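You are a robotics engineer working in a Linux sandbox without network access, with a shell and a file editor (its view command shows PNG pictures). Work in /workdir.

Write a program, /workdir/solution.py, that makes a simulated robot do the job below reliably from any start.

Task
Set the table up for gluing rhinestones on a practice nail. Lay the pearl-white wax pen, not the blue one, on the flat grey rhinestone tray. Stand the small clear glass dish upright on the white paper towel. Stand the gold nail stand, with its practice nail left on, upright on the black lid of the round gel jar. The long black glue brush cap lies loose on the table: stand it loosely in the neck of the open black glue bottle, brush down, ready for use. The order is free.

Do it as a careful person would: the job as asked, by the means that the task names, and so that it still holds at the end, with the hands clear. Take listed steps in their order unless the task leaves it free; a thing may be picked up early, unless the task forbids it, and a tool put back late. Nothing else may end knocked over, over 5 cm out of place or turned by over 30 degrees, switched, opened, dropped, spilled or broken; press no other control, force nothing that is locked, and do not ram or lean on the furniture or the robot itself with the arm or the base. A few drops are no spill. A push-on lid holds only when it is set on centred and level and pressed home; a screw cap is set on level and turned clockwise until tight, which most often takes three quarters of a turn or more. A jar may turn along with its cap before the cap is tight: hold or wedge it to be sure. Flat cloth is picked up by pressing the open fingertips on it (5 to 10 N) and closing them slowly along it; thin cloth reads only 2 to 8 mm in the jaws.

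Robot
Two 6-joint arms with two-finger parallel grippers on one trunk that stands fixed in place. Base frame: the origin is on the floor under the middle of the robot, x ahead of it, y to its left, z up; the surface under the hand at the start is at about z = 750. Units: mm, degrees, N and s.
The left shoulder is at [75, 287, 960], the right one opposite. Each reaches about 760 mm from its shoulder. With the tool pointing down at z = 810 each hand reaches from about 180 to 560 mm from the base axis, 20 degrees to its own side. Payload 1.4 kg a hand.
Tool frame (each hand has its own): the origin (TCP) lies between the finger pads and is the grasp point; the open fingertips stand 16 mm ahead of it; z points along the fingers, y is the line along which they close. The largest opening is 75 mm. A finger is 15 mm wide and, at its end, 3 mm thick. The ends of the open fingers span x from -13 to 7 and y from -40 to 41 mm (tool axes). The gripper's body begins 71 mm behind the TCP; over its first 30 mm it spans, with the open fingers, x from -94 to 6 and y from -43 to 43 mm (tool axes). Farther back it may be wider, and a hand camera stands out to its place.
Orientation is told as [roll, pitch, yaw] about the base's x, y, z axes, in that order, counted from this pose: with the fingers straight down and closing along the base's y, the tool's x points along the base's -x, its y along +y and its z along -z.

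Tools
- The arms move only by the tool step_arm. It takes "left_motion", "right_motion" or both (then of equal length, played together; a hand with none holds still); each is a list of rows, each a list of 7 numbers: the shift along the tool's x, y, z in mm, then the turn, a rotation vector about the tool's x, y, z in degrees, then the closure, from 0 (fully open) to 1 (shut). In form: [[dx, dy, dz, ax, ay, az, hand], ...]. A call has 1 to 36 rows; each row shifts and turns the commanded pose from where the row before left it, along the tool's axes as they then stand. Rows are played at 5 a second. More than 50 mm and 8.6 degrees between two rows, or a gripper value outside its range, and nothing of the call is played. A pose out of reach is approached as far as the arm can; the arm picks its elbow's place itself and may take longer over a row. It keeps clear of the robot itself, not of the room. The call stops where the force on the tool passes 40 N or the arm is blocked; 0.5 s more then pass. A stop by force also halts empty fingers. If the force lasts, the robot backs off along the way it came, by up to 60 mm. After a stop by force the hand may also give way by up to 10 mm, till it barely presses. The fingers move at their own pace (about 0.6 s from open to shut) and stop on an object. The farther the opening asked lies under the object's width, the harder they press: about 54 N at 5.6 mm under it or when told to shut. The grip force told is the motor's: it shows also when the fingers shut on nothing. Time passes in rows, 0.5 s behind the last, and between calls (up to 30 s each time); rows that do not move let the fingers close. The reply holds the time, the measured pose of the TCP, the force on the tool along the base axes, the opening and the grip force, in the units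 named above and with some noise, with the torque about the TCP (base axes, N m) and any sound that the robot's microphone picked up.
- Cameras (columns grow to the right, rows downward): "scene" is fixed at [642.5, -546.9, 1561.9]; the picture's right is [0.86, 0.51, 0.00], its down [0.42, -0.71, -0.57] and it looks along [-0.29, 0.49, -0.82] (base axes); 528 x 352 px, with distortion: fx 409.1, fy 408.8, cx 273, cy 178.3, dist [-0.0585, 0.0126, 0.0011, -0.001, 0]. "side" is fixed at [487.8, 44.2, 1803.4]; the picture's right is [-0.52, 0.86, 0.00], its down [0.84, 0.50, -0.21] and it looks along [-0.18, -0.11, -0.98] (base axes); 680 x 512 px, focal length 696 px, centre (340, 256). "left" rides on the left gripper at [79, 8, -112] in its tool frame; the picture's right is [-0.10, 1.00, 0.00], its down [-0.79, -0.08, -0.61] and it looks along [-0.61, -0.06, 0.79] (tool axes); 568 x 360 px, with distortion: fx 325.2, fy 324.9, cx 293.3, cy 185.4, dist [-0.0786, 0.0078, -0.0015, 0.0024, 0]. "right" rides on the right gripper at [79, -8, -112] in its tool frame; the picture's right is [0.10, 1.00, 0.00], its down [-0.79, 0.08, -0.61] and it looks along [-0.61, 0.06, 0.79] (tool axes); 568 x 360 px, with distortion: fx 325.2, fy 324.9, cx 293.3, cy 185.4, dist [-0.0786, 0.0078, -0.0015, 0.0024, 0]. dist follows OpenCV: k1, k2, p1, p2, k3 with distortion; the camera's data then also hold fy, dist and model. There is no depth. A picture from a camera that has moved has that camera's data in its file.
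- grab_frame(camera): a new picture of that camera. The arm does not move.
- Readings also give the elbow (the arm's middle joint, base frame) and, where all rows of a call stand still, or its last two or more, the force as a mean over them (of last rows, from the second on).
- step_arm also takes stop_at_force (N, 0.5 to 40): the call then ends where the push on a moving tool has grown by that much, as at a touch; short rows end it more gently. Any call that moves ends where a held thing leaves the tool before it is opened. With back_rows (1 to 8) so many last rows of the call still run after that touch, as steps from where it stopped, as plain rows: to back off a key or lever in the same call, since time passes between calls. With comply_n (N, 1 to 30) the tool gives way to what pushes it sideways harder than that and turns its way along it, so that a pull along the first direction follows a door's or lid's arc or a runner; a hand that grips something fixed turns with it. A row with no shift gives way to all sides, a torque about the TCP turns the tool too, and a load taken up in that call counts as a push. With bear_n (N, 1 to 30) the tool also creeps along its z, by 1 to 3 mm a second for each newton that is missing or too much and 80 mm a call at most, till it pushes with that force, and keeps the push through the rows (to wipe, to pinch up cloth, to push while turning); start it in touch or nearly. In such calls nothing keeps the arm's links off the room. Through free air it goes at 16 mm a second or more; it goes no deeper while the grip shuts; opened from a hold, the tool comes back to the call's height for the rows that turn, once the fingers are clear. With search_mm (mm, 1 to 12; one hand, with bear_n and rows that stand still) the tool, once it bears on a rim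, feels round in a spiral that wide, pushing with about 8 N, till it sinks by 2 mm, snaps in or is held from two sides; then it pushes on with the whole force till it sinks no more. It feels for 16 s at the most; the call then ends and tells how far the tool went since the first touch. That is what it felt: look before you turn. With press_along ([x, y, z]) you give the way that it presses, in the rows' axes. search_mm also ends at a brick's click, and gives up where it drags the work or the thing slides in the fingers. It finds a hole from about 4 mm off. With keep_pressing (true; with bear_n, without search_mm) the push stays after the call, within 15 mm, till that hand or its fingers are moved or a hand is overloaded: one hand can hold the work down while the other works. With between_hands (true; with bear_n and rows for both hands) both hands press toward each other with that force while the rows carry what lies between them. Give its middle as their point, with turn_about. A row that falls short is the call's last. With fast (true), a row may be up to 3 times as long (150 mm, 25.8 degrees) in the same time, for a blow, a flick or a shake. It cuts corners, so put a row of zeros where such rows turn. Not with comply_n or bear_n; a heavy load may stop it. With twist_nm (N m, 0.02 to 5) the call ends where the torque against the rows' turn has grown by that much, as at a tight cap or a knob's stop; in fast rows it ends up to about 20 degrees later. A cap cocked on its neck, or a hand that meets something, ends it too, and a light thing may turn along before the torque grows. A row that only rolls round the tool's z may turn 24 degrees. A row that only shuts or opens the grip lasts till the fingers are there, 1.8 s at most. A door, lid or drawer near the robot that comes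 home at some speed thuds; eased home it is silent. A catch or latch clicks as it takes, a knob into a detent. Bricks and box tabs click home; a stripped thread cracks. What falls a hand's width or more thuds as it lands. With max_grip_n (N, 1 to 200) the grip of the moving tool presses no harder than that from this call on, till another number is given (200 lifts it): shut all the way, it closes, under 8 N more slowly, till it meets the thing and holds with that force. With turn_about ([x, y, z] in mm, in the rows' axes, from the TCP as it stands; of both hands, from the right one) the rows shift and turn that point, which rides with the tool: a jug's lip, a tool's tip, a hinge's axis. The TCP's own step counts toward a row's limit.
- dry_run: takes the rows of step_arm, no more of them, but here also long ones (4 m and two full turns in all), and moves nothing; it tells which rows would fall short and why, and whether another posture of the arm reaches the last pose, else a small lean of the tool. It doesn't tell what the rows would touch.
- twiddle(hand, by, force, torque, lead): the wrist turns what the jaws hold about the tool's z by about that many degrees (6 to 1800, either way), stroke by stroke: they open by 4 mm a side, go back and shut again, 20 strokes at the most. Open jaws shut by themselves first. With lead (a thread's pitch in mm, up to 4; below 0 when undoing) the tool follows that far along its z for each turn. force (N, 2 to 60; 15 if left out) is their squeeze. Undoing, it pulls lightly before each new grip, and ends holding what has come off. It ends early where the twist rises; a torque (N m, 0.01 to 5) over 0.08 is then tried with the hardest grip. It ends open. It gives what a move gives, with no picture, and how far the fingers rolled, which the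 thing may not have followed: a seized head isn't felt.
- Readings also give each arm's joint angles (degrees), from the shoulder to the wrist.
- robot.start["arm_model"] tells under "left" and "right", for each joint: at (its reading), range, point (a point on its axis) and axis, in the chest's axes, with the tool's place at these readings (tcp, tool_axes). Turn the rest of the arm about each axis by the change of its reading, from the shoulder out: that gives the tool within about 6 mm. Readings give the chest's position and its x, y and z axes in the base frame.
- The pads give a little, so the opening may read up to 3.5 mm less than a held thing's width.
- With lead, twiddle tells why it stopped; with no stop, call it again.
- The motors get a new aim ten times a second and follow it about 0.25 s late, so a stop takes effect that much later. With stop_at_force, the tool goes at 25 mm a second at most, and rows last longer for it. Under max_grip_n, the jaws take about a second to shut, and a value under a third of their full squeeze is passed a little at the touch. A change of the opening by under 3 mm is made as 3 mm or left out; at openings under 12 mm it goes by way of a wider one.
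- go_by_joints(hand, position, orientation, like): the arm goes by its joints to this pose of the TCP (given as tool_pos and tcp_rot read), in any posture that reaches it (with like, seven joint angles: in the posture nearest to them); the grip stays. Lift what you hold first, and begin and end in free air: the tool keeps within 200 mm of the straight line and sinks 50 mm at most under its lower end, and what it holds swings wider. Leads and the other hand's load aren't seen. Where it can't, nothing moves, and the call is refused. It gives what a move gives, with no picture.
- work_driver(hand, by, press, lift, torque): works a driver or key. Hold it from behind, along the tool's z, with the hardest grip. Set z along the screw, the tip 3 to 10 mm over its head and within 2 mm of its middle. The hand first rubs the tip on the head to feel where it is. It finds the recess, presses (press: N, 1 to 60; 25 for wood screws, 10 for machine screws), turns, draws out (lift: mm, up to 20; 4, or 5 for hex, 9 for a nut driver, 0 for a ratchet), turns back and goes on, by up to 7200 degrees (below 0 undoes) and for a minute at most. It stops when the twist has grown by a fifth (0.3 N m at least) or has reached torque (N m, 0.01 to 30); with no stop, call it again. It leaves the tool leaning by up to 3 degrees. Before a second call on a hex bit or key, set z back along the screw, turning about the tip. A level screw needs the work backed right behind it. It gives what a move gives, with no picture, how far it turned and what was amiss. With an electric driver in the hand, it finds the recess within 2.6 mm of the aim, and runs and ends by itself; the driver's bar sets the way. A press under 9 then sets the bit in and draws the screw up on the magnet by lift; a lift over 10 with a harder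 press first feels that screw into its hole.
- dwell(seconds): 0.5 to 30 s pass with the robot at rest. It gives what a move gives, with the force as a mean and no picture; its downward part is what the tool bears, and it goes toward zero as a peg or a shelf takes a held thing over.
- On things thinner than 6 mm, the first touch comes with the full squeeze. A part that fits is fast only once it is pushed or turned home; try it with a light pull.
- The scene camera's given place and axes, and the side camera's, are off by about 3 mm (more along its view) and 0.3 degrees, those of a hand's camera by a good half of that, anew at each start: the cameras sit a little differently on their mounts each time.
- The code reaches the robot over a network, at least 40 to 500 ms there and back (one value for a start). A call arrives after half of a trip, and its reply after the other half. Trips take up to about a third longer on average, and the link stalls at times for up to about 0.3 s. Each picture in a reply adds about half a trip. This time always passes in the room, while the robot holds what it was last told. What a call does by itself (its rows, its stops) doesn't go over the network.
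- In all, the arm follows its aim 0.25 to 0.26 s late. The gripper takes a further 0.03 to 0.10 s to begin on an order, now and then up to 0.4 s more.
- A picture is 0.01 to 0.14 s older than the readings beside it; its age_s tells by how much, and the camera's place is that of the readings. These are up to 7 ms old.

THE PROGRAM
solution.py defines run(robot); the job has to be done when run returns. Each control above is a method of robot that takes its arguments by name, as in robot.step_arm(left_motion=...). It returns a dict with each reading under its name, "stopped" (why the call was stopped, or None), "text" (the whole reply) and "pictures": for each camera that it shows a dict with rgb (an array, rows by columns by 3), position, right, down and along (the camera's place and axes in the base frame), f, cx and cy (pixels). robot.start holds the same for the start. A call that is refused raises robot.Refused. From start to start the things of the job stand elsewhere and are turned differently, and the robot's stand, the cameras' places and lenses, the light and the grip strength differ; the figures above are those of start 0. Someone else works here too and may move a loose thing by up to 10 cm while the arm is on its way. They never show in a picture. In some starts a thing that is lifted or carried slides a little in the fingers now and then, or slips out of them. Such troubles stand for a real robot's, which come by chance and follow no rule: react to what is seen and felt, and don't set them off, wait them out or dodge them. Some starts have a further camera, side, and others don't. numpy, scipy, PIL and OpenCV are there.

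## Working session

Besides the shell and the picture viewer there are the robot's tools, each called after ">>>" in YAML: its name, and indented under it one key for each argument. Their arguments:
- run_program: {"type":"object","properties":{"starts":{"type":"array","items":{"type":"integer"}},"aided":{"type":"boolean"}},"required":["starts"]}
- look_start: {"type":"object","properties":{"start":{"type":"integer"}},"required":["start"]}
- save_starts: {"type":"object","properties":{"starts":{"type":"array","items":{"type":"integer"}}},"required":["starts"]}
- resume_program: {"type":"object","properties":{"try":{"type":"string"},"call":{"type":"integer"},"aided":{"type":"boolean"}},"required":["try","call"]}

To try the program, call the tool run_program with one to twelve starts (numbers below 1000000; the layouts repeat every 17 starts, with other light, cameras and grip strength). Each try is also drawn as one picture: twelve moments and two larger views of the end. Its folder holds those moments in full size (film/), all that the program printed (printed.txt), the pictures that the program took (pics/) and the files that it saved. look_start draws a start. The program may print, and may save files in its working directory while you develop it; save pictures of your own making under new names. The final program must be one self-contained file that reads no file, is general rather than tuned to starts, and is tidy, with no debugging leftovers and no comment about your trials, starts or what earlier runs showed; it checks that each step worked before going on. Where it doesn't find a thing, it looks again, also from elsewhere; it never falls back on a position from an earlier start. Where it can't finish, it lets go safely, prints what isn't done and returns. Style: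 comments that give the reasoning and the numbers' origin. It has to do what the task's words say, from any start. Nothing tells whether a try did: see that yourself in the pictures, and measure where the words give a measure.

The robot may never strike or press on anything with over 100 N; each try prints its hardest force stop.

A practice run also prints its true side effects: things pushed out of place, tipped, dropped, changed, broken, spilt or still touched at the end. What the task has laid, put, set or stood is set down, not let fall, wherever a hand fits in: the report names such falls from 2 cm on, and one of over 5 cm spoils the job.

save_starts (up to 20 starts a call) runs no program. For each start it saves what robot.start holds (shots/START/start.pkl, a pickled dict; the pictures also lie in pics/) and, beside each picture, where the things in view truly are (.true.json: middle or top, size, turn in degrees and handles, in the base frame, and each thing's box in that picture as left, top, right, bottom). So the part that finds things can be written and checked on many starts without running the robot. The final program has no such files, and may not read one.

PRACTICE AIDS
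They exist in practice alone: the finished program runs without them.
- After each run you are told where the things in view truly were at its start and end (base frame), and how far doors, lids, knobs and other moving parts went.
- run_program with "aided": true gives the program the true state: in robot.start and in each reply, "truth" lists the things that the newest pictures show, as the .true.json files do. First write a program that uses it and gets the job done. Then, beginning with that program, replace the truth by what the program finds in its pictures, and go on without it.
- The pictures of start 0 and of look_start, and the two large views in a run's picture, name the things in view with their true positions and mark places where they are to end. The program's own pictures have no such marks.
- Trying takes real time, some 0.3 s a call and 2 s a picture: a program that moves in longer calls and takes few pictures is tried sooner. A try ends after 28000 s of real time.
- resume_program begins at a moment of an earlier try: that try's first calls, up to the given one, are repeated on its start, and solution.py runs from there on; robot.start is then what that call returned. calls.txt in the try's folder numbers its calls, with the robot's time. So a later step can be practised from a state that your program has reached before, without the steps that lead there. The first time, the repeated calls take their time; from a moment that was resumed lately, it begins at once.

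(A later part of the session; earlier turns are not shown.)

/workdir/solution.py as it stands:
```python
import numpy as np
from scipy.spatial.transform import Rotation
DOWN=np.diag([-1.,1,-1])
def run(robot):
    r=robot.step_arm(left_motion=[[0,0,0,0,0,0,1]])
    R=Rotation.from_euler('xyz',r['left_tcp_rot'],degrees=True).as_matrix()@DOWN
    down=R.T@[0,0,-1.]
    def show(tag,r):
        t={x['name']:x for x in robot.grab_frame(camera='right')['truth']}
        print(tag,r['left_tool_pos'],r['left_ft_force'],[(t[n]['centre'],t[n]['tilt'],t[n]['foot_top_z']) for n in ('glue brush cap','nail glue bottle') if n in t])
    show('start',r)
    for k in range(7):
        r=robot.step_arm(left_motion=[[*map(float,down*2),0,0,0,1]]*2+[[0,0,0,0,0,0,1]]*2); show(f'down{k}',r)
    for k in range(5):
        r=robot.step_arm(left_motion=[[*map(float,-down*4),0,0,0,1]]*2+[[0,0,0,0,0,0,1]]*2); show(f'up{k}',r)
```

```bash
cd /workdir && ls -la . src dev && wc -l src/*.py && cat build.sh && cat src/a_core.py
```

```text
.:
total 44
drwxr-xr-x  9 agent agent 4096 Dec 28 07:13 .
drwxr-xr-x 22 root  root  4096 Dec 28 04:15 ..
-rwxr-xr-x  1 agent agent  277 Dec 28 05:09 build.sh
drwxr-xr-x  2 agent agent 4096 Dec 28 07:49 dev
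drwxr-xr-x  2 agent agent 4096 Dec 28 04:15 pics
drwxr-xr-x 48 agent agent 4096 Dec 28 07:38 runs
drwxr-xr-x 19 agent agent 4096 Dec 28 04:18 shots
-rw-r--r--  1 agent agent  809 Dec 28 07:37 solution.py
drwxr-xr-x  2 agent agent 4096 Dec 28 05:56 src
drwxr-xr-x  3 agent agent 4096 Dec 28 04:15 start0
drwxr-xr-x  2 agent agent 4096 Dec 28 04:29 v

dev:
total 1100
drwxr-xr-x 2 agent agent   4096 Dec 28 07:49 .
drwxr-xr-x 9 agent agent   4096 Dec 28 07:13 ..
-rw-r--r-- 1 agent agent    659 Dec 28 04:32 an1.py
-rw-r--r-- 1 agent agent    575 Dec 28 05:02 an10.py
-rw-r--r-- 1 agent agent   1886 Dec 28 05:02 an11.py
-rw-r--r-- 1 agent agent    715 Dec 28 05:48 an12.py
-rw-r--r-- 1 agent agent    638 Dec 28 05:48 an13.py
-rw-r--r-- 1 agent agent   1950 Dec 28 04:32 an2.py
-rw-r--r-- 1 agent agent    988 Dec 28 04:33 an3.py
-rw-r--r-- 1 agent agent    553 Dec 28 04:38 an4.py
-rw-r--r-- 1 agent agent   2102 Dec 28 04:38 an5.py
-rw-r--r-- 1 agent agent   1157 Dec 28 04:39 an6.py
-rw-r--r-- 1 agent agent    444 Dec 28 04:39 an7.py
-rw-r--r-- 1 agent agent   1926 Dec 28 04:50 an8.py
-rw-r--r-- 1 agent agent    480 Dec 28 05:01 an9.py
-rw-r--r-- 1 agent agent   1857 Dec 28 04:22 arm0.py
-rw-r--r-- 1 agent agent   1442 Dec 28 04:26 cam.py
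-rw-r--r-- 1 agent agent    458 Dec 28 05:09 e1.py
-rw-r--r-- 1 agent agent   1373 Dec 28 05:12 e2.py
-rw-r--r-- 1 agent agent    616 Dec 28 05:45 e3.py
-rw-r--r-- 1 agent agent    349 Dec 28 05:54 e4.py
-rw-r--r-- 1 agent agent   1189 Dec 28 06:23 e5.py
-rw-r--r-- 1 agent agent     81 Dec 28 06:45 e6.py
-rw-r--r-- 1 agent agent   1094 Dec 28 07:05 e7.py
-rw-r--r-- 1 agent agent 808468 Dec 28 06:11 fr.pkl
-rw-r--r-- 1 agent agent   1249 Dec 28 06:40 fr1.py
-rw-r--r-- 1 agent agent    719 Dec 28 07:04 fr2.py
-rw-r--r-- 1 agent agent    747 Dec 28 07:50 fr3.py
-rw-r--r-- 1 agent agent    894 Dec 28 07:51 fr4.py
-rw-r--r-- 1 agent agent   2086 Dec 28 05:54 harness.py
-rw-r--r-- 1 agent agent   1567 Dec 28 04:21 kin.py
-rw-r--r-- 1 agent agent   1333 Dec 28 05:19 load.py
-rw-r--r-- 1 agent agent    502 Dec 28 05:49 mkposes.py
-rw-r--r-- 1 agent agent    617 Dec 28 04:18 mont.py
-rw-r--r-- 1 agent agent    774 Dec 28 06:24 off.py
-rw-r--r-- 1 agent agent   1595 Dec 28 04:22 p1.py
-rw-r--r-- 1 agent agent   1126 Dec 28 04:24 p2.py
-rw-r--r-- 1 agent agent   1824 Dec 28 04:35 p3.py
-rw-r--r-- 1 agent agent  26399 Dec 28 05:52 poses.pkl
-rw-r--r-- 1 agent agent   5699 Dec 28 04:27 reg.py
-rw-r--r-- 1 agent agent    264 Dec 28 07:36 rim.sh
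lrwxrwxrwx 1 agent agent      7 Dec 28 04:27 runs -> ../runs
-rw-r--r-- 1 agent agent   1110 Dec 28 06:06 snaps.py
-rw-r--r-- 1 agent agent    873 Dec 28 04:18 summ.py
-rw-r--r-- 1 agent agent    432 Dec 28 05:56 t1.py
-rw-r--r-- 1 agent agent    513 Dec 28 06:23 t2.py
-rw-r--r-- 1 agent agent   2156 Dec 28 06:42 t_al.py
-rw-r--r-- 1 agent agent   1536 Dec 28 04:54 t_ba.py
-rw-r--r-- 1 agent agent   1309 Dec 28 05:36 t_det.py
-rw-r--r-- 1 agent agent   1101 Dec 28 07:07 t_dry.py
-rw-r--r-- 1 agent agent    748 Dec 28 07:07 t_dry2.py
-rw-r--r-- 1 agent agent   1060 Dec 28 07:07 t_dry3.py
-rw-r--r-- 1 agent agent    424 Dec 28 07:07 t_dry4.py
-rw-r--r-- 1 agent agent    759 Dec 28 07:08 t_dry5.py
-rw-r--r-- 1 agent agent   1281 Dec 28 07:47 t_g.py
-rw-r--r-- 1 agent agent   1475 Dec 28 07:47 t_g2.py
-rw-r--r-- 1 agent agent   1344 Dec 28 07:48 t_g3.py
-rw-r--r-- 1 agent agent   1335 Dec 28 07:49 t_g4.py
-rw-r--r-- 1 agent agent    578 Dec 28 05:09 t_guess.py
-rw-r--r-- 1 agent agent   1449 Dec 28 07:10 t_plan.py
-rw-r--r-- 1 agent agent   1872 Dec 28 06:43 t_prof.py
-rw-r--r-- 1 agent agent   1277 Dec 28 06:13 t_reach.py
-rw-r--r-- 1 agent agent   1471 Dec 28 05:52 t_room.py
lrwxrwxrwx 1 agent agent      4 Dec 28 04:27 v -> ../v
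-rw-r--r-- 1 agent agent    292 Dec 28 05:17 v1.py
-rw-r--r-- 1 agent agent   1999 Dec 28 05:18 v2.py
-rw-r--r-- 1 agent agent    791 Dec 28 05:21 v3.py
-rw-r--r-- 1 agent agent    539 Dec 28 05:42 v4.py
-rw-r--r-- 1 agent agent    451 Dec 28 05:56 v5.py
-rw-r--r-- 1 agent agent    415 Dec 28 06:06 v6.py
-rw-r--r-- 1 agent agent    938 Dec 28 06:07 v7.py
-rw-r--r-- 1 agent agent    711 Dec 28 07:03 v8.py
-rw-r--r-- 1 agent agent    666 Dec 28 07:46 v9.py

src:
total 80
drwxr-xr-x 2 agent agent  4096 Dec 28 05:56 .
drwxr-xr-x 9 agent agent  4096 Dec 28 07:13 ..
-rw-r--r-- 1 agent agent 21979 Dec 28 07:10 a_core.py
-rw-r--r-- 1 agent agent 15303 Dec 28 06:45 b_things.py
-rw-r--r-- 1 agent agent 10585 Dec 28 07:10 c_arm.py
-rw-r--r-- 1 agent agent 20346 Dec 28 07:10 d_job.py
  447 src/a_core.py
  257 src/b_things.py
  207 src/c_arm.py
  386 src/d_job.py
 1297 total
#!/bin/bash
# usage: build.sh [experiment file]; without one, the final program
cd /workdir
if [ -n "$1" ]; then cat src/[a-d]_*.py dev/harness.py "$1" > solution.py; else cat src/*.py > solution.py; fi
python -m py_compile solution.py && wc -l solution.py; rm -rf __pycache__
import copy
import heapq
from itertools import islice

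import cv2
import numpy as np
from scipy.optimize import minimize
from scipy.spatial import ConvexHull, cKDTree
from scipy.spatial.transform import Rotation

TABLE = 750.0                       # height of the table top; defines the height of the world frame
UP = np.array([0.0, 0.0, 1.0])
DOWN = np.diag([-1.0, 1.0, -1.0])   # tool axes with the fingers straight down, closing along y


# ---------------------------------------------------------------------------------------------
# Geometry. A pose is a 4 x 4 matrix; lengths are in mm and angles in degrees.
# ---------------------------------------------------------------------------------------------

def unit(v):
    return v / (np.linalg.norm(v, axis=-1, keepdims=True) + 1e-12)


def turn(rotvec):
    return cv2.Rodrigues(np.radians(np.asarray(rotvec, float)))[0]


def turn_of(rot):
    return Rotation.from_matrix(rot).as_rotvec(degrees=True)


def pose(position, rot):
    m = np.eye(4)
    m[:3, :3], m[:3, 3] = rot, position
    return m


def apply(m, points):
    return np.asarray(points, float) @ m[:3, :3].T + m[:3, 3]


def nudged(m, delta):
    """The pose shifted by delta[:3] and turned about its own origin by delta[3:] (world axes)."""
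    return pose(m[:3, 3] + delta[:3], turn(delta[3:]) @ m[:3, :3])


def raised(m, height):
    return pose(m[:3, 3] + height * UP, m[:3, :3])


def backed(m, distance):
    """The tool pose drawn back along the fingers."""
    return pose(m[:3, 3] - distance * m[:3, 2], m[:3, :3])


def gap(a, b):
    """The nudge that takes pose b to pose a."""
    return np.r_[a[:3, 3] - b[:3, 3], turn_of(a[:3, :3] @ b[:3, :3].T)]


def attitude(heading, tilt=0.0, roll=0.0):
    """Tool axes for a hand that faces `heading`, its fingers tilted that way from straight down."""
    return turn([0, 0, heading]) @ turn([0, -tilt, 0]) @ turn([roll, 0, 0]) @ DOWN


def angles_of(rot):
    """The heading, tilt and roll of these tool axes."""
    return Rotation.from_matrix(rot @ DOWN).as_euler("ZYX", degrees=True) * [1, -1, 1]


def level(heading):
    return np.array([np.cos(np.radians(heading)), np.sin(np.radians(heading)), 0.0])


def bearing(v):
    return np.degrees(np.arctan2(v[1], v[0]))


def wrap(angle, period=360.0):
    return (angle + period / 2) % period - period / 2


def box(xs, ys, zs):
    return np.array([[x, y, z] for x in xs for y in ys for z in zs], float)


def skin(pieces, pitch):
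    """Points about a pitch apart all over the surface of convex pieces."""
    points = []
    for piece in pieces:
        for a, b, c in piece[ConvexHull(piece).simplices]:
            count = int(np.linalg.norm([b - a, c - b, a - c], axis=1).max() / pitch) + 1
            i, j = np.divide(np.tril_indices(count + 1), count)
            points.append(a + np.outer(i, b - a) + np.outer(j, c - b))
    points = np.concatenate(points)
    return points[np.unique((points / pitch).round(), axis=0, return_index=True)[1]]


# ---------------------------------------------------------------------------------------------
# Kinematics, and the difference between what the motors read and where the hand truly is.
# ---------------------------------------------------------------------------------------------

JOINTS = [0, 1, 3, 4, 5, 6]         # the third of the seven readings is a dummy


class Chain:
    """One arm's kinematics from the robot's own model, with an error model learnt in the run."""

    # The errors: joint zeros, base shift, tool shift, base tilt, tool turn and joint gains (degrees
    # per 100 degrees). The wrist carries most of the manual's 2 to 6 degrees, and the base shift
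    # goes with it. The means are the arms' sag, from calibrating them against the table.
    MEAN = np.r_[0, 0.7, 0, 0, 0, 0, 0, 0, -3, 0, 0, -2, 0, -1.15, 0, 0, 0, -0.5, 0, -0.5, -1, -0.9, 0]
    SPREAD = np.r_[0.7, 0.7, 0.7, 4, 3, 3, [25] * 3, [2] * 3, [0.3] * 2, [0.3] * 3, [0.4] * 6]

    def __init__(self, start, side):
        model = start["arm_model"][side]
        chest = pose(start["chest position"], np.transpose(start["chest axes"]))
        self.home = np.array(model["at"])[JOINTS]
        self.points = apply(chest, np.array(model["point"])[JOINTS])
        self.axes = unit(np.array(model["axis"])[JOINTS] @ chest[:3, :3].T)
        axes = Rotation.from_matrix(np.transpose(model["tool_axes"])).as_matrix()
        self.tool = chest @ pose(model["tcp"], axes)
        # Stay off the stops by more than the joints' lag, and well off the stretched elbow.
        self.low, self.high = np.array(model["range"])[JOINTS].T + [[5, 5, 25, 5, 8, 6], [-5, -5, -15, -5, -8, -6]]
        self.error = self.MEAN.copy()
        self.information = np.diag(self.SPREAD ** -2.0)

    def links(self, q):
        """The tool's pose, and a point and the axis of each joint."""
        m, points, axes = np.eye(4), [], []
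        for point, axis, angle in zip(self.points, self.axes, q - self.home):
            points.append(apply(m, point))
            axes.append(m[:3, :3] @ axis)
            rot = turn(axis * angle)
            m = m @ pose(point - rot @ point, rot)
        return m @ self.tool, np.array(points), np.array(axes)

    def read(self, q):
        """The pose that the robot reads at these joint angles."""
        return self.links(q)[0]

    def true(self, q, error=None):
        """The pose that the tool truly has at these readings."""
        e = self.error if error is None else error
        m = self.read(q + e[:6] + e[17:] * (q - self.home) / 100) @ pose(e[9:12], turn(e[14:17]))
        base, lean = self.points[0], turn([e[12], e[13], 0])
        return pose(base - lean @ base + e[6:9], lean) @ m

    def sensitivity(self, q, mount):
        """How the pose of something mounted on the tool changes with each error (6 rows)."""
        here = self.true(q) @ mount
        steps = 0.01 * np.eye(len(self.error))
        return np.transpose([gap(self.true(q, self.error + s) @ mount, here) for s in steps]) / 0.01

    def solve(self, goal, q, forward=None, bounded=True):
        """Joint readings, found from q on, that put the tool at goal; and the miss in mm."""
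        forward = forward or self.true
        weight = np.array([1, 1, 1, 3, 3, 3.0])     # a degree counts as 3 mm
        for _ in range(40):
            miss = gap(goal, forward(q)) * weight
            tool, points, axes = self.links(q)
            jacobian = np.vstack([np.radians(np.cross(axes, tool[:3, 3] - points)).T, axes.T])
            jacobian *= weight[:, None]
            step = np.linalg.solve(jacobian.T @ jacobian + 0.01 * np.eye(6), jacobian.T @ miss)
            new = q + step * min(1.0, 20 / (np.abs(step).max() + 1e-9))
            new = np.clip(new, self.low, self.high) if bounded else new
            q, moved = new, np.abs(new - q).max()
            if moved < 0.005:
                break
        return q, np.linalg.norm(miss)


# ---------------------------------------------------------------------------------------------
# Pictures.
# ---------------------------------------------------------------------------------------------

# Outline of the finger on the +y side, in tool axes with y counted from its gripping face: two
# convex pieces (slim tip, thick root), measured from the hand cameras' pictures.
FINGER = [np.array([[6, 0, 16.5], [6, 3, 16.5], [-3, 0, 16.5], [-3, 3, 16.5],
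                    [6, 0, -10], [6, 8, -10], [-27, 0, -10], [-27, 8, -10]]),
          np.array([[6, 0, -10], [6, 8, -10], [-27, 0, -10], [-27, 8, -10], [6, 3, -50], [6, 25, -50],
                    [6, 3, -68], [6, 26, -68], [-70, 0, -68], [-70, 26, -68]])]
RAIL = box((-60, 7), (-45, 45), (-80, -59))
# The gripper's body and the wrist behind it, the camera's housing and the bracket that carries it.
HOUSING = [box((-94, 6), (-45, 45), (-190, -71)), box((57, 103), (-30, 30), (-138, -92)),
           box((6, 57), (-18, 18), (-138, -105))]


def finger_pieces(opening):
    return [(piece + [0, opening / 2, 0]) * [1, side, 1] for side in (-1, 1) for piece in FINGER]


def sample(image, uv):
    """Bilinear look-up at any array of pixel positions; NaN outside the picture."""
    flat = np.clip(uv.reshape(-1, 2), -9, 9999).astype(np.float32)
    count = len(flat)
    flat = np.pad(flat, ((0, -count % 1024), (0, 0))).reshape(-1, 1024, 2)
    values = cv2.remap(image, flat, None, cv2.INTER_LINEAR, borderValue=(np.nan,) * 4)
    return values.reshape(-1, *image.shape[2:])[:count].reshape(uv.shape[:-1] + image.shape[2:])


class View:
    """An undistorted hand-camera picture with the camera's pose (x right, y down, z ahead)."""

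    BORDER = 16     # pixels added all round, to hold the corners that undistorting pushes out

    def __init__(self, picture, side, q, opening, mount, tool):
        self.side, self.q, self.opening, self.mount = side, q, opening, mount
        self.pose = tool @ mount
        given = np.array([[picture["f"], 0, picture["cx"]],
                          [0, picture.get("fy", picture["f"]), picture["cy"]], [0, 0, 1.0]])
        self.lens = given + self.BORDER * np.array([[0, 0, 1], [0, 0, 1], [0, 0, 0]])
        size = tuple(np.array(picture["rgb"].shape[1::-1]) + 2 * self.BORDER)
        distortion = np.array(picture.get("dist", np.zeros(5)), float)
        maps = cv2.initUndistortRectifyMap(given, distortion, None, self.lens, size, cv2.CV_32FC1)
        self.rgb = cv2.remap(picture["rgb"], *maps, cv2.INTER_CUBIC, borderMode=cv2.BORDER_REPLICATE)
        self.clear = cv2.remap(np.ones(picture["rgb"].shape[:2], np.uint8), *maps, cv2.INTER_NEAREST) > 0
        self.clear = self.without(tool, finger_pieces(opening) + [RAIL]).clear
        self.cache = {}

    @property
    def eye(self):
        return self.pose[:3, 3]

    @property
    def tool(self):
        return self.pose @ np.linalg.inv(self.mount)

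    def project(self, points):
        local = (np.asarray(points, float) - self.eye) @ self.pose[:3, :3]
        return (local / np.maximum(local[..., 2:], 1.0)) @ self.lens[:2].T

    def rays(self, uv):
        return np.c_[uv, np.ones(len(uv))] @ np.linalg.inv(self.lens).T @ self.pose[:3, :3].T

    def without(self, at, pieces, margin=3):
        """A copy that leaves out what these convex pieces cover at that pose, and a margin in pixels."""
        view, mask = copy.copy(self), np.zeros(self.clear.shape, np.uint8)
        for piece in pieces:
            hull = cv2.convexHull(np.clip(self.project(apply(at, piece)), -5000, 5000).round().astype(np.int32))
            cv2.polylines(cv2.fillConvexPoly(mask, hull, 1), [hull], True, 1, 2 * margin)
        view.clear, view.cache = self.clear & (mask == 0), {}
        return view

    def wood(self):
        """Pixels with the orange-brown of the table, under any of the cameras' colour casts."""
        r, g, b = cv2.split(cv2.GaussianBlur(self.rgb.astype(np.float32), (0, 0), 1.0) + 1)
        return (self.clear & (g > 0.5 * r) & (g < 0.92 * r) & (b > 0.36 * g) & (b < 0.88 * g)
                & (r > 50) & (g < 235))

    def flatten(self, image, pitch, height=TABLE, border=0.0):
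        """The image as it falls on a level plane: rows run along x and columns along y of AREA."""
        corner = np.r_[AREA[0], height] - self.eye
        grid = self.lens @ self.pose[:3, :3].T @ np.transpose([[0, pitch, 0], [pitch, 0, 0], corner])
        rows, columns = ((AREA[1] - AREA[0]) / pitch).astype(int)
        flat = cv2.warpPerspective(image, grid, (columns, rows), borderValue=(border,) * 4,
                                   flags=cv2.INTER_LINEAR | cv2.WARP_INVERSE_MAP)
        behind = np.add.outer(np.arange(rows) * grid[2, 1], np.arange(columns) * grid[2, 0]) < 1 - grid[2, 2]
        flat[behind] = border
        return flat


# ---------------------------------------------------------------------------------------------
# The table's wood grain as the reference for the cameras' true poses.
# ---------------------------------------------------------------------------------------------

AREA = np.array([[150.0, -580.0], [760.0, 620.0]])      # all of the table that the hands can reach


def grain(view):
    """The view's wood grain on a 1 mm grid with its contrast evened out, and a weight for each cell."""
    bright = np.log(view.rgb[..., 1].astype(np.float32) + 0.5 * view.rgb[..., 0] + 10).astype(np.float32)
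    wood = cv2.erode(view.wood().astype(np.float32), np.ones((3, 3)))
    x, y = (np.arange(AREA[0, k], AREA[1, k], dtype=np.float32) - view.eye[k] for k in (0, 1))
    height = view.eye[2] - TABLE
    pixel = (np.add.outer(x * x, y * y) + height ** 2) / (height * view.lens[0, 0])     # its length, mm
    mask = ((view.flatten(wood, 1.0) > 0.99) & (pixel < 2.6)).astype(np.float32)

    def smooth(image, sigma):
        return cv2.GaussianBlur(image * mask, (0, 0), sigma) / (cv2.GaussianBlur(mask, (0, 0), sigma) + 1e-4)

    flat = view.flatten(bright, 1.0)
    band = smooth(flat, 1.0) - smooth(flat, 5.0)        # drops pixel noise, and shadows and sheen
    band *= mask / np.sqrt(smooth(band * band, 4.0) + 0.008 ** 2)
    return band, (mask / np.maximum(pixel, 0.8) ** 2).astype(np.float32)


def match_grain(a, b, reach):
    """Places (n x 2 x 2) of 40 mm patches of grain a and where they lie, within reach, in grain b."""
    half, pairs = 20, []
    edge = half + reach
    cover = np.minimum(*(cv2.blur((g[1] > 0).astype(np.float32), (2 * half, 2 * half)) for g in (a, b)))
    for i, j in np.argwhere(cover[edge:-edge:half, edge:-edge:half] > 0.5) * half + edge:
        patch = np.s_[i - half:i + half, j - half:j + half]
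        fit = cv2.matchTemplate(b[0][i - edge:i + edge, j - edge:j + edge], a[0][patch], cv2.TM_CCORR_NORMED)
        u, v = np.unravel_index(fit.argmax(), fit.shape)
        if fit[u, v] < 0.35 or min(u, v) == 0 or max(u, v) == 2 * reach:
            continue
        s = fit[u - 1:u + 2, v - 1:v + 2]               # a parabola through the peak refines it
        mixed = (s[0, 0] + s[2, 2] - s[0, 2] - s[2, 0]) / 4
        bend = -np.array([[s[0, 1] + s[2, 1] - 2 * s[1, 1], mixed], [mixed, s[1, 0] + s[1, 2] - 2 * s[1, 1]]])
        if np.linalg.eigvalsh(bend)[0] > 1e-3:
            fine = np.linalg.solve(bend, [(s[2, 1] - s[0, 1]) / 2, (s[1, 2] - s[1, 0]) / 2])
            place = AREA[0] + [i - half, j - half] + np.argwhere(a[1][patch] > 0).mean(0)
            pairs.append([place, place + [u - reach, v - reach] + np.clip(fine, -1, 1)])
    pairs = np.array(pairs, np.float32).reshape(-1, 2, 2)
    if len(pairs) < 8:
        return pairs[:0]
    agree = cv2.findHomography(pairs[:, 0], pairs[:, 1], cv2.RANSAC, 2.0)[1].ravel() > 0
    return pairs[agree] if agree.sum() >= max(8, 0.3 * len(pairs)) else pairs[:0]


def sight_lines(camera, places):
    """Places on the table as directions in the camera's own axes, which a new pose doesn't change."""
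    return (np.c_[places, np.full(len(places), TABLE)] - camera[:3, 3]) @ camera[:3, :3]


def footfalls(view, lines):
    """Where sight lines meet the table."""
    rays = lines @ view.pose[:3, :3].T
    return view.eye[:2] + rays[:, :2] * (TABLE - view.eye[2]) / rays[:, 2:]


def slides(view, places):
    """How the footfalls at these places move with a nudge of the camera (n x 2 x 6)."""
    rays = np.c_[places, np.full(len(places), TABLE)] - view.eye
    moves = np.concatenate([np.broadcast_to(np.eye(3), (len(rays), 3, 3)),
                            np.radians(np.cross(np.eye(3), rays[:, None]))], 1)
    return (moves[..., :2] - moves[..., 2:] * (rays[:, :2] / rays[:, 2:])[:, None]).transpose(0, 2, 1)


class TableMap:
    """Builds a map of the grain from a survey, then locates each new picture on it."""

    MATCH = 0.7                                         # scatter of a patch match, mm
    PLAY = np.array([0.6, 0.6, 0.5, 0.1, 0.1, 0.12])    # what the error model leaves open, mm and degrees

    def __init__(self, chains):
        self.chains, self.views, self.ties = chains, [], {}
        self.total = self.weight = 0

    def add(self, view):
        """Take a survey picture in: tie it to the earlier ones and adjust them all."""
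        self.views.append(view)
        self.tie(len(self.views) - 1, 20)
        self.adjust()

    def grain_of(self, index):
        view = self.views[index]
        if np.abs(gap(view.pose, view.cache.get("drawn at", np.eye(4)))).max() > 0.3:
            view.cache.update({"grain": grain(view), "drawn at": view.pose})
        return view.cache["grain"]

    def tie(self, i, reach):
        """Match picture i with the five others that share the most table with it."""
        masks = [view.flatten(view.wood().astype(np.float32), 8.0) for view in self.views]
        shared = [(masks[i] * mask).sum() * (j != i) for j, mask in enumerate(masks)]
        for j in np.argsort(shared)[::-1][:min(5, len(shared) - 1)]:
            pairs = match_grain(self.grain_of(i), self.grain_of(j), reach)
            self.ties.pop((j, i), None)
            if len(pairs):
                self.ties[i, j] = [sight_lines(self.views[k].cache["drawn at"], pairs[:, n])
                                   for n, k in enumerate((i, j))]

    def adjust(self):
        """Bundle adjustment of the survey's camera poses together with both arms' errors."""
        count, size = len(self.views), len(Chain.SPREAD)
        at = {side: 6 * count + k * size + np.arange(size) for k, side in enumerate(self.chains)}
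        for scale in (8, 3, 1, 1, 1):                   # outliers are shut out step by step
            normal = np.zeros((6 * count + 2 * size,) * 2)
            pull = np.zeros(len(normal))

            def observe(index, jacobian, miss, weight):
                jacobian = jacobian * weight[:, None]
                normal[np.ix_(index, index)] += jacobian.T @ jacobian
                pull[index] -= jacobian.T @ (miss * weight)

            for (i, j), lines in self.ties.items():
                a, b = footfalls(self.views[i], lines[0]), footfalls(self.views[j], lines[1])
                # Both slides are taken at one place, or shrinking the whole scene would seem to help.
                da, db = (slides(self.views[k], (a + b) / 2) for k in (i, j))
                weight = 1 / np.hypot(scale * self.MATCH, np.linalg.norm(a - b, axis=1))
                observe(np.r_[6 * i:6 * i + 6, 6 * j:6 * j + 6], np.dstack([da, -db]).reshape(-1, 12),
                        (a - b).ravel(), np.repeat(weight, 2))
            for i, view in enumerate(self.views):
                chain = self.chains[view.side]
                observe(np.r_[6 * i:6 * i + 6, at[view.side]],
                        np.c_[np.eye(6), -chain.sensitivity(view.q, view.mount)],
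                        gap(view.pose, chain.true(view.q) @ view.mount), 1 / self.PLAY)
            for side, chain in self.chains.items():
                observe(at[side], np.eye(size), chain.error - Chain.MEAN, 1 / Chain.SPREAD)
                # The fingertips lie within some millimetres of their reading: that anchors the map.
                observe(at[side], chain.sensitivity(chain.home, np.eye(4))[:3],
                        gap(chain.true(chain.home), chain.read(chain.home))[:3], np.full(3, 1 / 4))
            covariance = np.linalg.inv(normal)
            step = covariance @ pull
            for i, view in enumerate(self.views):
                view.pose = nudged(view.pose, step[6 * i:6 * i + 6])
            for side, chain in self.chains.items():
                chain.error = chain.error + step[at[side]]
                chain.information = np.linalg.inv(covariance[np.ix_(at[side], at[side])])

    def finish(self):
        """Match all survey pictures once more at their adjusted poses, and fuse them into the map."""
        self.ties = {}
        for i in range(len(self.views)):
            self.tie(i, 8)
        self.adjust()
        tied = {k for pair in self.ties for k in pair}
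        self.views = [view for k, view in enumerate(self.views) if k in tied]
        for view in self.views:
            view.cache.clear()
            self.draw(grain(view))

    def draw(self, piece):
        self.total, self.weight = self.total + piece[0] * piece[1], self.weight + piece[1]

    def locate(self, view):
        """Refine a new picture's pose on the map and learn from it. Tells whether that worked."""
        chain, assumed = self.chains[view.side], view.pose
        expected = chain.true(view.q) @ view.mount
        known = self.total / (self.weight + 1e-3), self.weight
        sensitivity = chain.sensitivity(view.q, view.mount)
        spread = sensitivity @ np.linalg.solve(chain.information, sensitivity.T)
        prior = np.linalg.inv(spread + np.diag((2 * self.PLAY) ** 2))
        for reach in (12, 4):
            piece = grain(view)
            pairs = match_grain(piece, known, reach)
            if not len(pairs):
                view.pose = assumed
                return False
            lines = sight_lines(view.pose, pairs[:, 0])
            for scale in (4, 2, 1, 1):
                miss = footfalls(view, lines) - pairs[:, 1]
                weight = np.repeat(1 / np.hypot(scale * self.MATCH, np.linalg.norm(miss, axis=1)), 2)
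                jacobian = slides(view, pairs[:, 1]).reshape(-1, 6) * weight[:, None]
                seen = jacobian.T @ jacobian
                pull = jacobian.T @ (miss.ravel() * weight) + prior @ gap(view.pose, expected)
                view.pose = nudged(view.pose, -np.linalg.solve(seen + prior, pull))
            if np.median(np.linalg.norm(pairs[:, 0] - pairs[:, 1], axis=1)) < 1.0:
                break
        trust = np.linalg.inv(np.linalg.inv(seen + 1e-3 * np.eye(6)) + np.diag(self.PLAY ** 2))
        chain.information = chain.information + sensitivity.T @ trust @ sensitivity
        chain.error = chain.error + np.linalg.solve(chain.information,
                                                    sensitivity.T @ trust @ gap(view.pose, expected))
        self.draw(grain(view))
        return True
```

```bash
cd /workdir && cat src/b_things.py
```

```text
# ---------------------------------------------------------------------------------------------
# Colours. They are judged against the wood nearby, which takes out the light and the camera's cast.
# ---------------------------------------------------------------------------------------------

def tones(view):
    """Log brightness, blueness and greenness of each pixel, less those of the wood around it."""
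    r, g, b = cv2.split(np.log(cv2.GaussianBlur(view.rgb.astype(np.float32), (0, 0), 0.6) + 6))
    wood = cv2.erode(view.wood().astype(np.float32), np.ones((5, 5)))
    tone = np.dstack([g, b - r, g - (r + b) / 2, np.ones_like(g)])
    around = cv2.resize(tone * wood[..., None], None, fx=1 / 8, fy=1 / 8, interpolation=cv2.INTER_AREA)
    around = cv2.GaussianBlur(around, (0, 0), 4) + 0.01 * around.mean((0, 1)) + 1e-9
    return cv2.split(tone[..., :3] - cv2.resize(around[..., :3] / around[..., 3:], g.shape[::-1]))


def likeness(view, colour):
    """How much each pixel is of that colour, 0 to 1; NaN where the hand is in the way.

    Each limit lies half way between the wood (0, 0, 0) and the thing as measured in pictures:
    white (0.5, 0.45, 0), grey (0.2, 0.5, -0.05), black (-1.3, 0.4, -0.05), the glossy lid
    (-0.5, 0.55, -0.05), gold (0.3, -0.2, 0.15). The pink cushion has a greenness under -0.15.
    """
    if not view.cache:
        bright, blue, green = tones(view)

        def over(value, limit, softness):
            return 0.5 + 0.5 * np.tanh((value - limit) / softness)

        neutral = over(blue, 0.18, 0.1) * over(green, -0.13, 0.04)
        ridge = cv2.morphologyEx(bright + blue / 2, cv2.MORPH_TOPHAT, np.ones((11, 11)))
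        images = {"pale": neutral * over(bright, -0.3, 0.15),
                  "white": neutral * over(bright - blue, -0.2, 0.2),
                  "grey": neutral * over(bright, -0.4, 0.15) * over(blue - bright, 0.1, 0.15),
                  "streak": over(ridge, 0.12, 0.07) * over(blue, 0.08, 0.08),
                  "black": over(-bright, 0.6, 0.25),
                  "dark": np.maximum(over(-bright, 0.7, 0.2), over(blue, 0.25, 0.1) * over(-bright, 0.15, 0.15)),
                  "gold": over(green, 0.06, 0.04),
                  "wood": over(-abs(blue), -0.17, 0.05) * over(-abs(green), -0.05, 0.02) * over(bright, -0.8, 0.2)}
        view.cache = {name: np.where(view.clear, image, np.nan).astype(np.float16) for name, image in images.items()}
    return view.cache[colour].astype(np.float32)


# ---------------------------------------------------------------------------------------------
# The things of the job: convex pieces, each with its colour (None: too changeable to be of use).
# ---------------------------------------------------------------------------------------------

def lathe(colour, *profile, lying=False):
    """A round body through (place along the axis, radius) pairs; the axis is z, or x if it lies."""
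    around = np.linspace(0, 2 * np.pi, 24, endpoint=False)
    rings = [np.c_[r * np.cos(around), r * np.sin(around), np.full(24, s)] for s, r in profile]
    return [(colour, np.roll(np.r_[a, b], int(lying), 1)) for a, b in zip(rings, rings[1:])]


def slab(colour, length, width, height):
    return [(colour, box((-0.5, 0.5), (-0.5, 0.5), (0, 1)) * [length, width, height])]


def stencil(pieces, project, shape, colour):
    """A mask of where pieces of that colour (or all of them) show; later pieces cover earlier ones."""
    mask = np.zeros(shape, np.uint8)
    for own, points in pieces:
        hull = cv2.convexHull(np.clip(project(points) * 16, -1e6, 1e6).astype(np.int32))
        cv2.fillConvexPoly(mask, hull, int(colour in (own, "all")), shift=4)
    return mask


class Thing:
    """A thing's shape and its pose as last seen."""

    def __init__(self, name, pieces, heights, period=None, rest=0.0):
        self.name, self.pieces, self.pose = name, pieces, None
        self.heights = heights      # of the cross-sections by which it is searched for
        self.period = period        # the turn on the table after which it looks the same; None if round
        self.rest = rest            # height of its origin over what it rests on
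        self.shape = [points for _, points in pieces]
        self.points, self.skin = np.concatenate(self.shape), skin(self.shape, 3.0)
        self.colours = sorted({colour for colour, _ in pieces if colour})

    @property
    def place(self):
        return self.pose[:3, 3]

    def resting(self, x, y, yaw):
        return pose([x, y, TABLE + self.rest], turn([0, 0, yaw]))

    def candidates(self, views, near=None, count=3):
        """The likeliest poses on the table, each with the share of bare wood around it.

        The thing's cross-sections are slid over the views' fused top view at their heights.
        """
        pitch, size = 2.0, 101
        layers = []
        for height in self.heights:
            cut = [(c, p) for c, p in self.pieces if p[:, 2].min() <= height - self.rest <= p[:, 2].max()]
            layers += [(cut, c, fuse(views, c, pitch, TABLE + height)) for c in {c for c, _ in cut if c}]
        wood = np.minimum(3 * fuse(views, "wood", pitch, TABLE), 1)     # few views see behind a thing
        best, best_yaw, best_free = np.full((3, *wood.shape), -9.0)
        for yaw in np.arange(0, self.period or 1, 4):
            def drawn(pieces, colour="all", margin=0):
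                axes = turn([0, 0, yaw])[[1, 0]].T / pitch
                mask = stencil(pieces, lambda p: p @ axes + size // 2, (size, size), colour)
                return cv2.dilate(mask, np.ones((2 * margin + 1,) * 2)).astype(np.float32)

            score, ring = 0, drawn(self.pieces, margin=5) - drawn(self.pieces, margin=1)
            free = cv2.filter2D(wood, -1, ring / ring.sum(), borderType=cv2.BORDER_CONSTANT)
            free = cv2.dilate(free, np.ones((21, 21)))      # so that the table's edge doesn't push the peak
            for cut, colour, top in layers:
                inside, ring = drawn(cut, colour), drawn(cut, colour, 4) * (1 - drawn(cut, margin=1))
                score += cv2.filter2D(top, -1, inside / inside.sum() - ring / ring.sum()) * free ** 2
            better = score > best
            best[better], best_yaw[better], best_free[better] = score[better], yaw, free[better]
        places = AREA[0] + pitch * np.dstack(np.indices(best.shape))
        likely = plausible(places, near)
        best *= likely
        found = []
        for _ in range(count):
            cell = np.unravel_index(best.argmax(), best.shape)
            found.append((self.resting(*places[cell], best_yaw[cell]), best_free[cell] * likely[cell]))
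            best[np.linalg.norm(places - places[cell], axis=2) < max(25, np.ptp(self.points[:, 0]) / 2)] = -9
        return found

    def shown(self, view, at):
        """The share of the thing that the view shows."""
        seen = sample(view.clear.astype(np.float32), view.project(apply(at, self.points)))
        return np.nan_to_num(seen).mean()

    def fit(self, views, start, freedom=None):
        """The pose near start at which its outline best covers its colours, and how well it does.

        freedom holds the allowed nudges as rows; if left out, the thing slides on a level surface.
        """
        if freedom is None:
            freedom = np.eye(6)[[0, 1, 5] if self.period else [0, 1]]
        fine, windows = 3, []       # masks are drawn three times as fine as the picture
        for view in views:
            outline = view.project(apply(start, self.points))
            scale = view.lens[0, 0] / np.linalg.norm(start[:3, 3] - view.eye)       # pixels a mm
            low = np.maximum(outline.min(0) - 12 * scale, 0)
            high = np.minimum(outline.max(0) + 12 * scale, view.clear.shape[::-1])
            if (high - low).min() > 4:
                grid = np.dstack(np.meshgrid(*(np.arange(a, b, 1 / fine) for a, b in zip(low, high))))
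                windows += [(view, low, scale, colour, sample(likeness(view, colour), grid)) for colour in self.colours]
        votes = [np.nan_to_num(image - 0.5) for *_, image in windows]

        def masks(at, only=None):
            for view, low, _, colour, image in windows:
                yield stencil(self.pieces, lambda p: (view.project(apply(at, p)) - low) * fine, image.shape, only or colour)

        def cost(x):
            at = nudged(start, x @ freedom)
            return 20 * x @ x - sum(cv2.mean(v, m)[0] * cv2.countNonZero(m) for v, m in zip(votes, masks(at)))

        x = np.zeros(len(freedom))
        for stride in (2.5, 0.7):
            simplex = x + stride * np.eye(len(x) + 1, len(x), -1)
            x = minimize(cost, x, method="Nelder-Mead", options={"initial_simplex": simplex, "xatol": 0.08, "fatol": np.inf}).x
        best = nudged(start, x @ freedom)
        # The quality is how much more of the colour there is on the thing than in a 4 mm band round it.
        on, off = {colour: [] for colour in self.colours}, {colour: [] for colour in self.colours}
        for (_, _, scale, colour, image), mask, body in zip(windows, masks(best), masks(best, "all")):
            band = cv2.distanceTransform(1 - mask, cv2.DIST_L2, 3) < 4 * scale * fine
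            on[colour].append(image[(mask > 0) & np.isfinite(image)])
            off[colour].append(image[band & (body == 0) & np.isfinite(image)])

        def share(values):
            values = np.concatenate(values + [[]])
            return values.sum() / (len(values) + 20 * fine ** 2)

        contrasts = [max(share(on[colour]) - share(off[colour]), 0) for colour in self.colours]
        return best, np.prod(contrasts) ** (1 / len(contrasts))

    def edges(self, view, at, freedom):
        """For points all round the outline: how much of an edge the picture shows at each step of a
        quarter pixel across it, and by how many steps each of the nudges moves the point."""
        fine, points = 4, apply(at, self.skin)
        shown = view.project(points)
        low = shown.min(0) - 8
        shape = (fine * (np.ptp(shown, axis=0) + 16)).astype(int)[::-1]
        body, black = (stencil(self.pieces, lambda p: (view.project(apply(at, p)) - low) * fine, shape, colour)
                       for colour in ("all", "black"))
        contour = max(cv2.findContours(body, cv2.RETR_EXTERNAL, cv2.CHAIN_APPROX_NONE)[0], key=len)[:, 0]
        outward = unit((np.roll(contour, -6, 0) - np.roll(contour, 6, 0))[::fine] @ [[0, 1], [-1, 0]])
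        contour = contour[::fine]
        pixels = low + contour / fine
        image = np.where(view.clear[..., None], view.rgb, np.nan).astype(np.float32)
        across = sample(image, pixels[:, None] + outward[:, None] * np.arange(-163, 164)[:, None] / fine)
        rise = across[:, 6:] - across[:, :-6]
        # A black part is darker than what is behind it; the pale stem may be lighter or darker.
        black = black[contour[:, 1], contour[:, 0], None] > 0
        edge = np.where(black, np.maximum(rise.mean(2), 0), abs(rise).mean(2))
        edge /= cv2.dilate(np.nan_to_num(edge), np.ones((1, 21))) + 12      # a clear edge now counts about 1
        edge /= 1 + black * (across[:, :-6].mean(2) / (0.8 * np.nanmedian(image))) ** 4
        seen, edge = np.isfinite(edge[:, 160]), np.nan_to_num(edge - 0.15)  # grain and noise give 0.15
        anchors = self.skin[cKDTree(shown).query(pixels)[1]]
        moves = [view.project(apply(nudged(at, 0.1 * nudge), anchors)) - view.project(apply(at, anchors)) for nudge in freedom]
        return edge, 10 * fine * (np.array(moves) * outward).sum(2).T, seen

    def align(self, sightings, freedom):
        """The nudge that best lays the outline on the pictures' edges, and the share of it that it finds.

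        Each sighting is a view and the pose that the thing should have in it. The rows of freedom
        are likely sizes of the nudge. Unlike fit, this doesn't rely on wood behind the thing.
        """
        edge, moves, seen = map(np.concatenate, zip(*(self.edges(view, at, freedom) for view, at in sightings)))
        random, rows = np.random.default_rng(0), np.arange(len(edge))
        mean, spread = np.zeros(len(freedom)), np.eye(len(freedom))
        for _ in range(20):         # draw many nudges, and close in on the best of them
            tries = random.multivariate_normal(mean, spread, 1500)
            found = edge[rows, np.clip(tries @ moves.T + 160.5, 0, 320).astype(int)]
            best = np.argsort(2 * (tries ** 2).sum(1) - found.sum(1))[:50]
            mean, spread = tries[best].mean(0), 1.5 * np.cov(tries[best].T)
        return mean @ freedom, found[best[0]].sum() / (seen.sum() + 10)

    def search(self, views, near=None):
        """The best of the candidates, each fitted in the nearest views that show it, and its quality."""
        results = []
        for start, free in self.candidates(views, near):
            ranked = sorted(views, key=lambda v: np.linalg.norm(v.eye - start[:3, 3]) / (self.shown(v, start) + 0.01) ** 2)
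            found, quality = self.fit(ranked[:4], start)
            results.append((found, quality * free))
        return sorted(results, key=lambda result: -result[1])


def plausible(places, near):
    """A weight for finding a thing there: within 100 mm of where it was, or else in front of the robot."""
    middle, reach = ([380, 0], 420) if near is None else (near[:2], 125)
    return np.minimum(1, reach / (np.linalg.norm(places - middle, axis=-1) + 1)) ** 2


def fuse(views, colour, pitch, height):
    """The views' mean likeness to the colour on a level plane, near views counting most."""
    total, weight = 0, 0.05
    for view in views:
        flat = view.flatten(likeness(view, colour), pitch, height, np.nan)
        x, y = (AREA[0, k] + pitch * np.arange(flat.shape[k]) - view.eye[k] for k in (0, 1))
        near = np.isfinite(flat) * 300 ** 2 / (np.add.outer(x * x, y * y) + (view.eye[2] - height) ** 2)
        total, weight = total + np.nan_to_num(flat) * near, weight + near
    return (total / weight).astype(np.float32)


def make_things():
    """Sizes are measured from close pictures; origins lie under the middle, or on the axis if it lies."""
    return [
        Thing("pen", lathe(None, (-72, 1), (-46, 5), (54, 5), lying=True) + lathe("white", (-42, 3.6), (42, 3.6), lying=True)
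              + lathe("white", (54, 4.6), (72, 1), lying=True), [5], 360, 5.0),
        Thing("tray", slab("grey", 89, 61, 8), [5], 180),
        Thing("dish", lathe(None, (0, 18.5), (28, 20.8)) + lathe("streak", (27, 20.8), (28, 20.8))
              + lathe("pale", (27, 17.3), (28, 17.3)), [27.5]),
        Thing("towel", slab("white", 120, 110, 1), [1], 180),
        Thing("stand", lathe(None, (0, 16), (2.5, 16)) + lathe("gold", (2.5, 16), (6, 6)) + lathe(None, (6, 4.5), (32, 4.5))
              + lathe(None, (32, 9), (36, 9)), [4]),
        Thing("jar", lathe(None, (0, 26), (8, 30), (24, 30), (32, 25)) + lathe("dark", (32, 25.5), (45, 25.5)), [40]),
        Thing("cap", lathe("black", (47.5, 6.8), (46, 7.4), (0, 7.2), (-3.5, 7.7), (-7.2, 9), lying=True)
              + lathe("pale", (-7.2, 1.2), (-37, 1.2), (-47.5, 1.9), lying=True), [8.5], 360, 8.5),
        Thing("bottle", lathe("black", (0, 12.4), (5, 12.7), (15, 9), (38, 10.8), (43, 9), (45, 5.8), (56.2, 5.8)), [4, 25, 42]),
    ]
```

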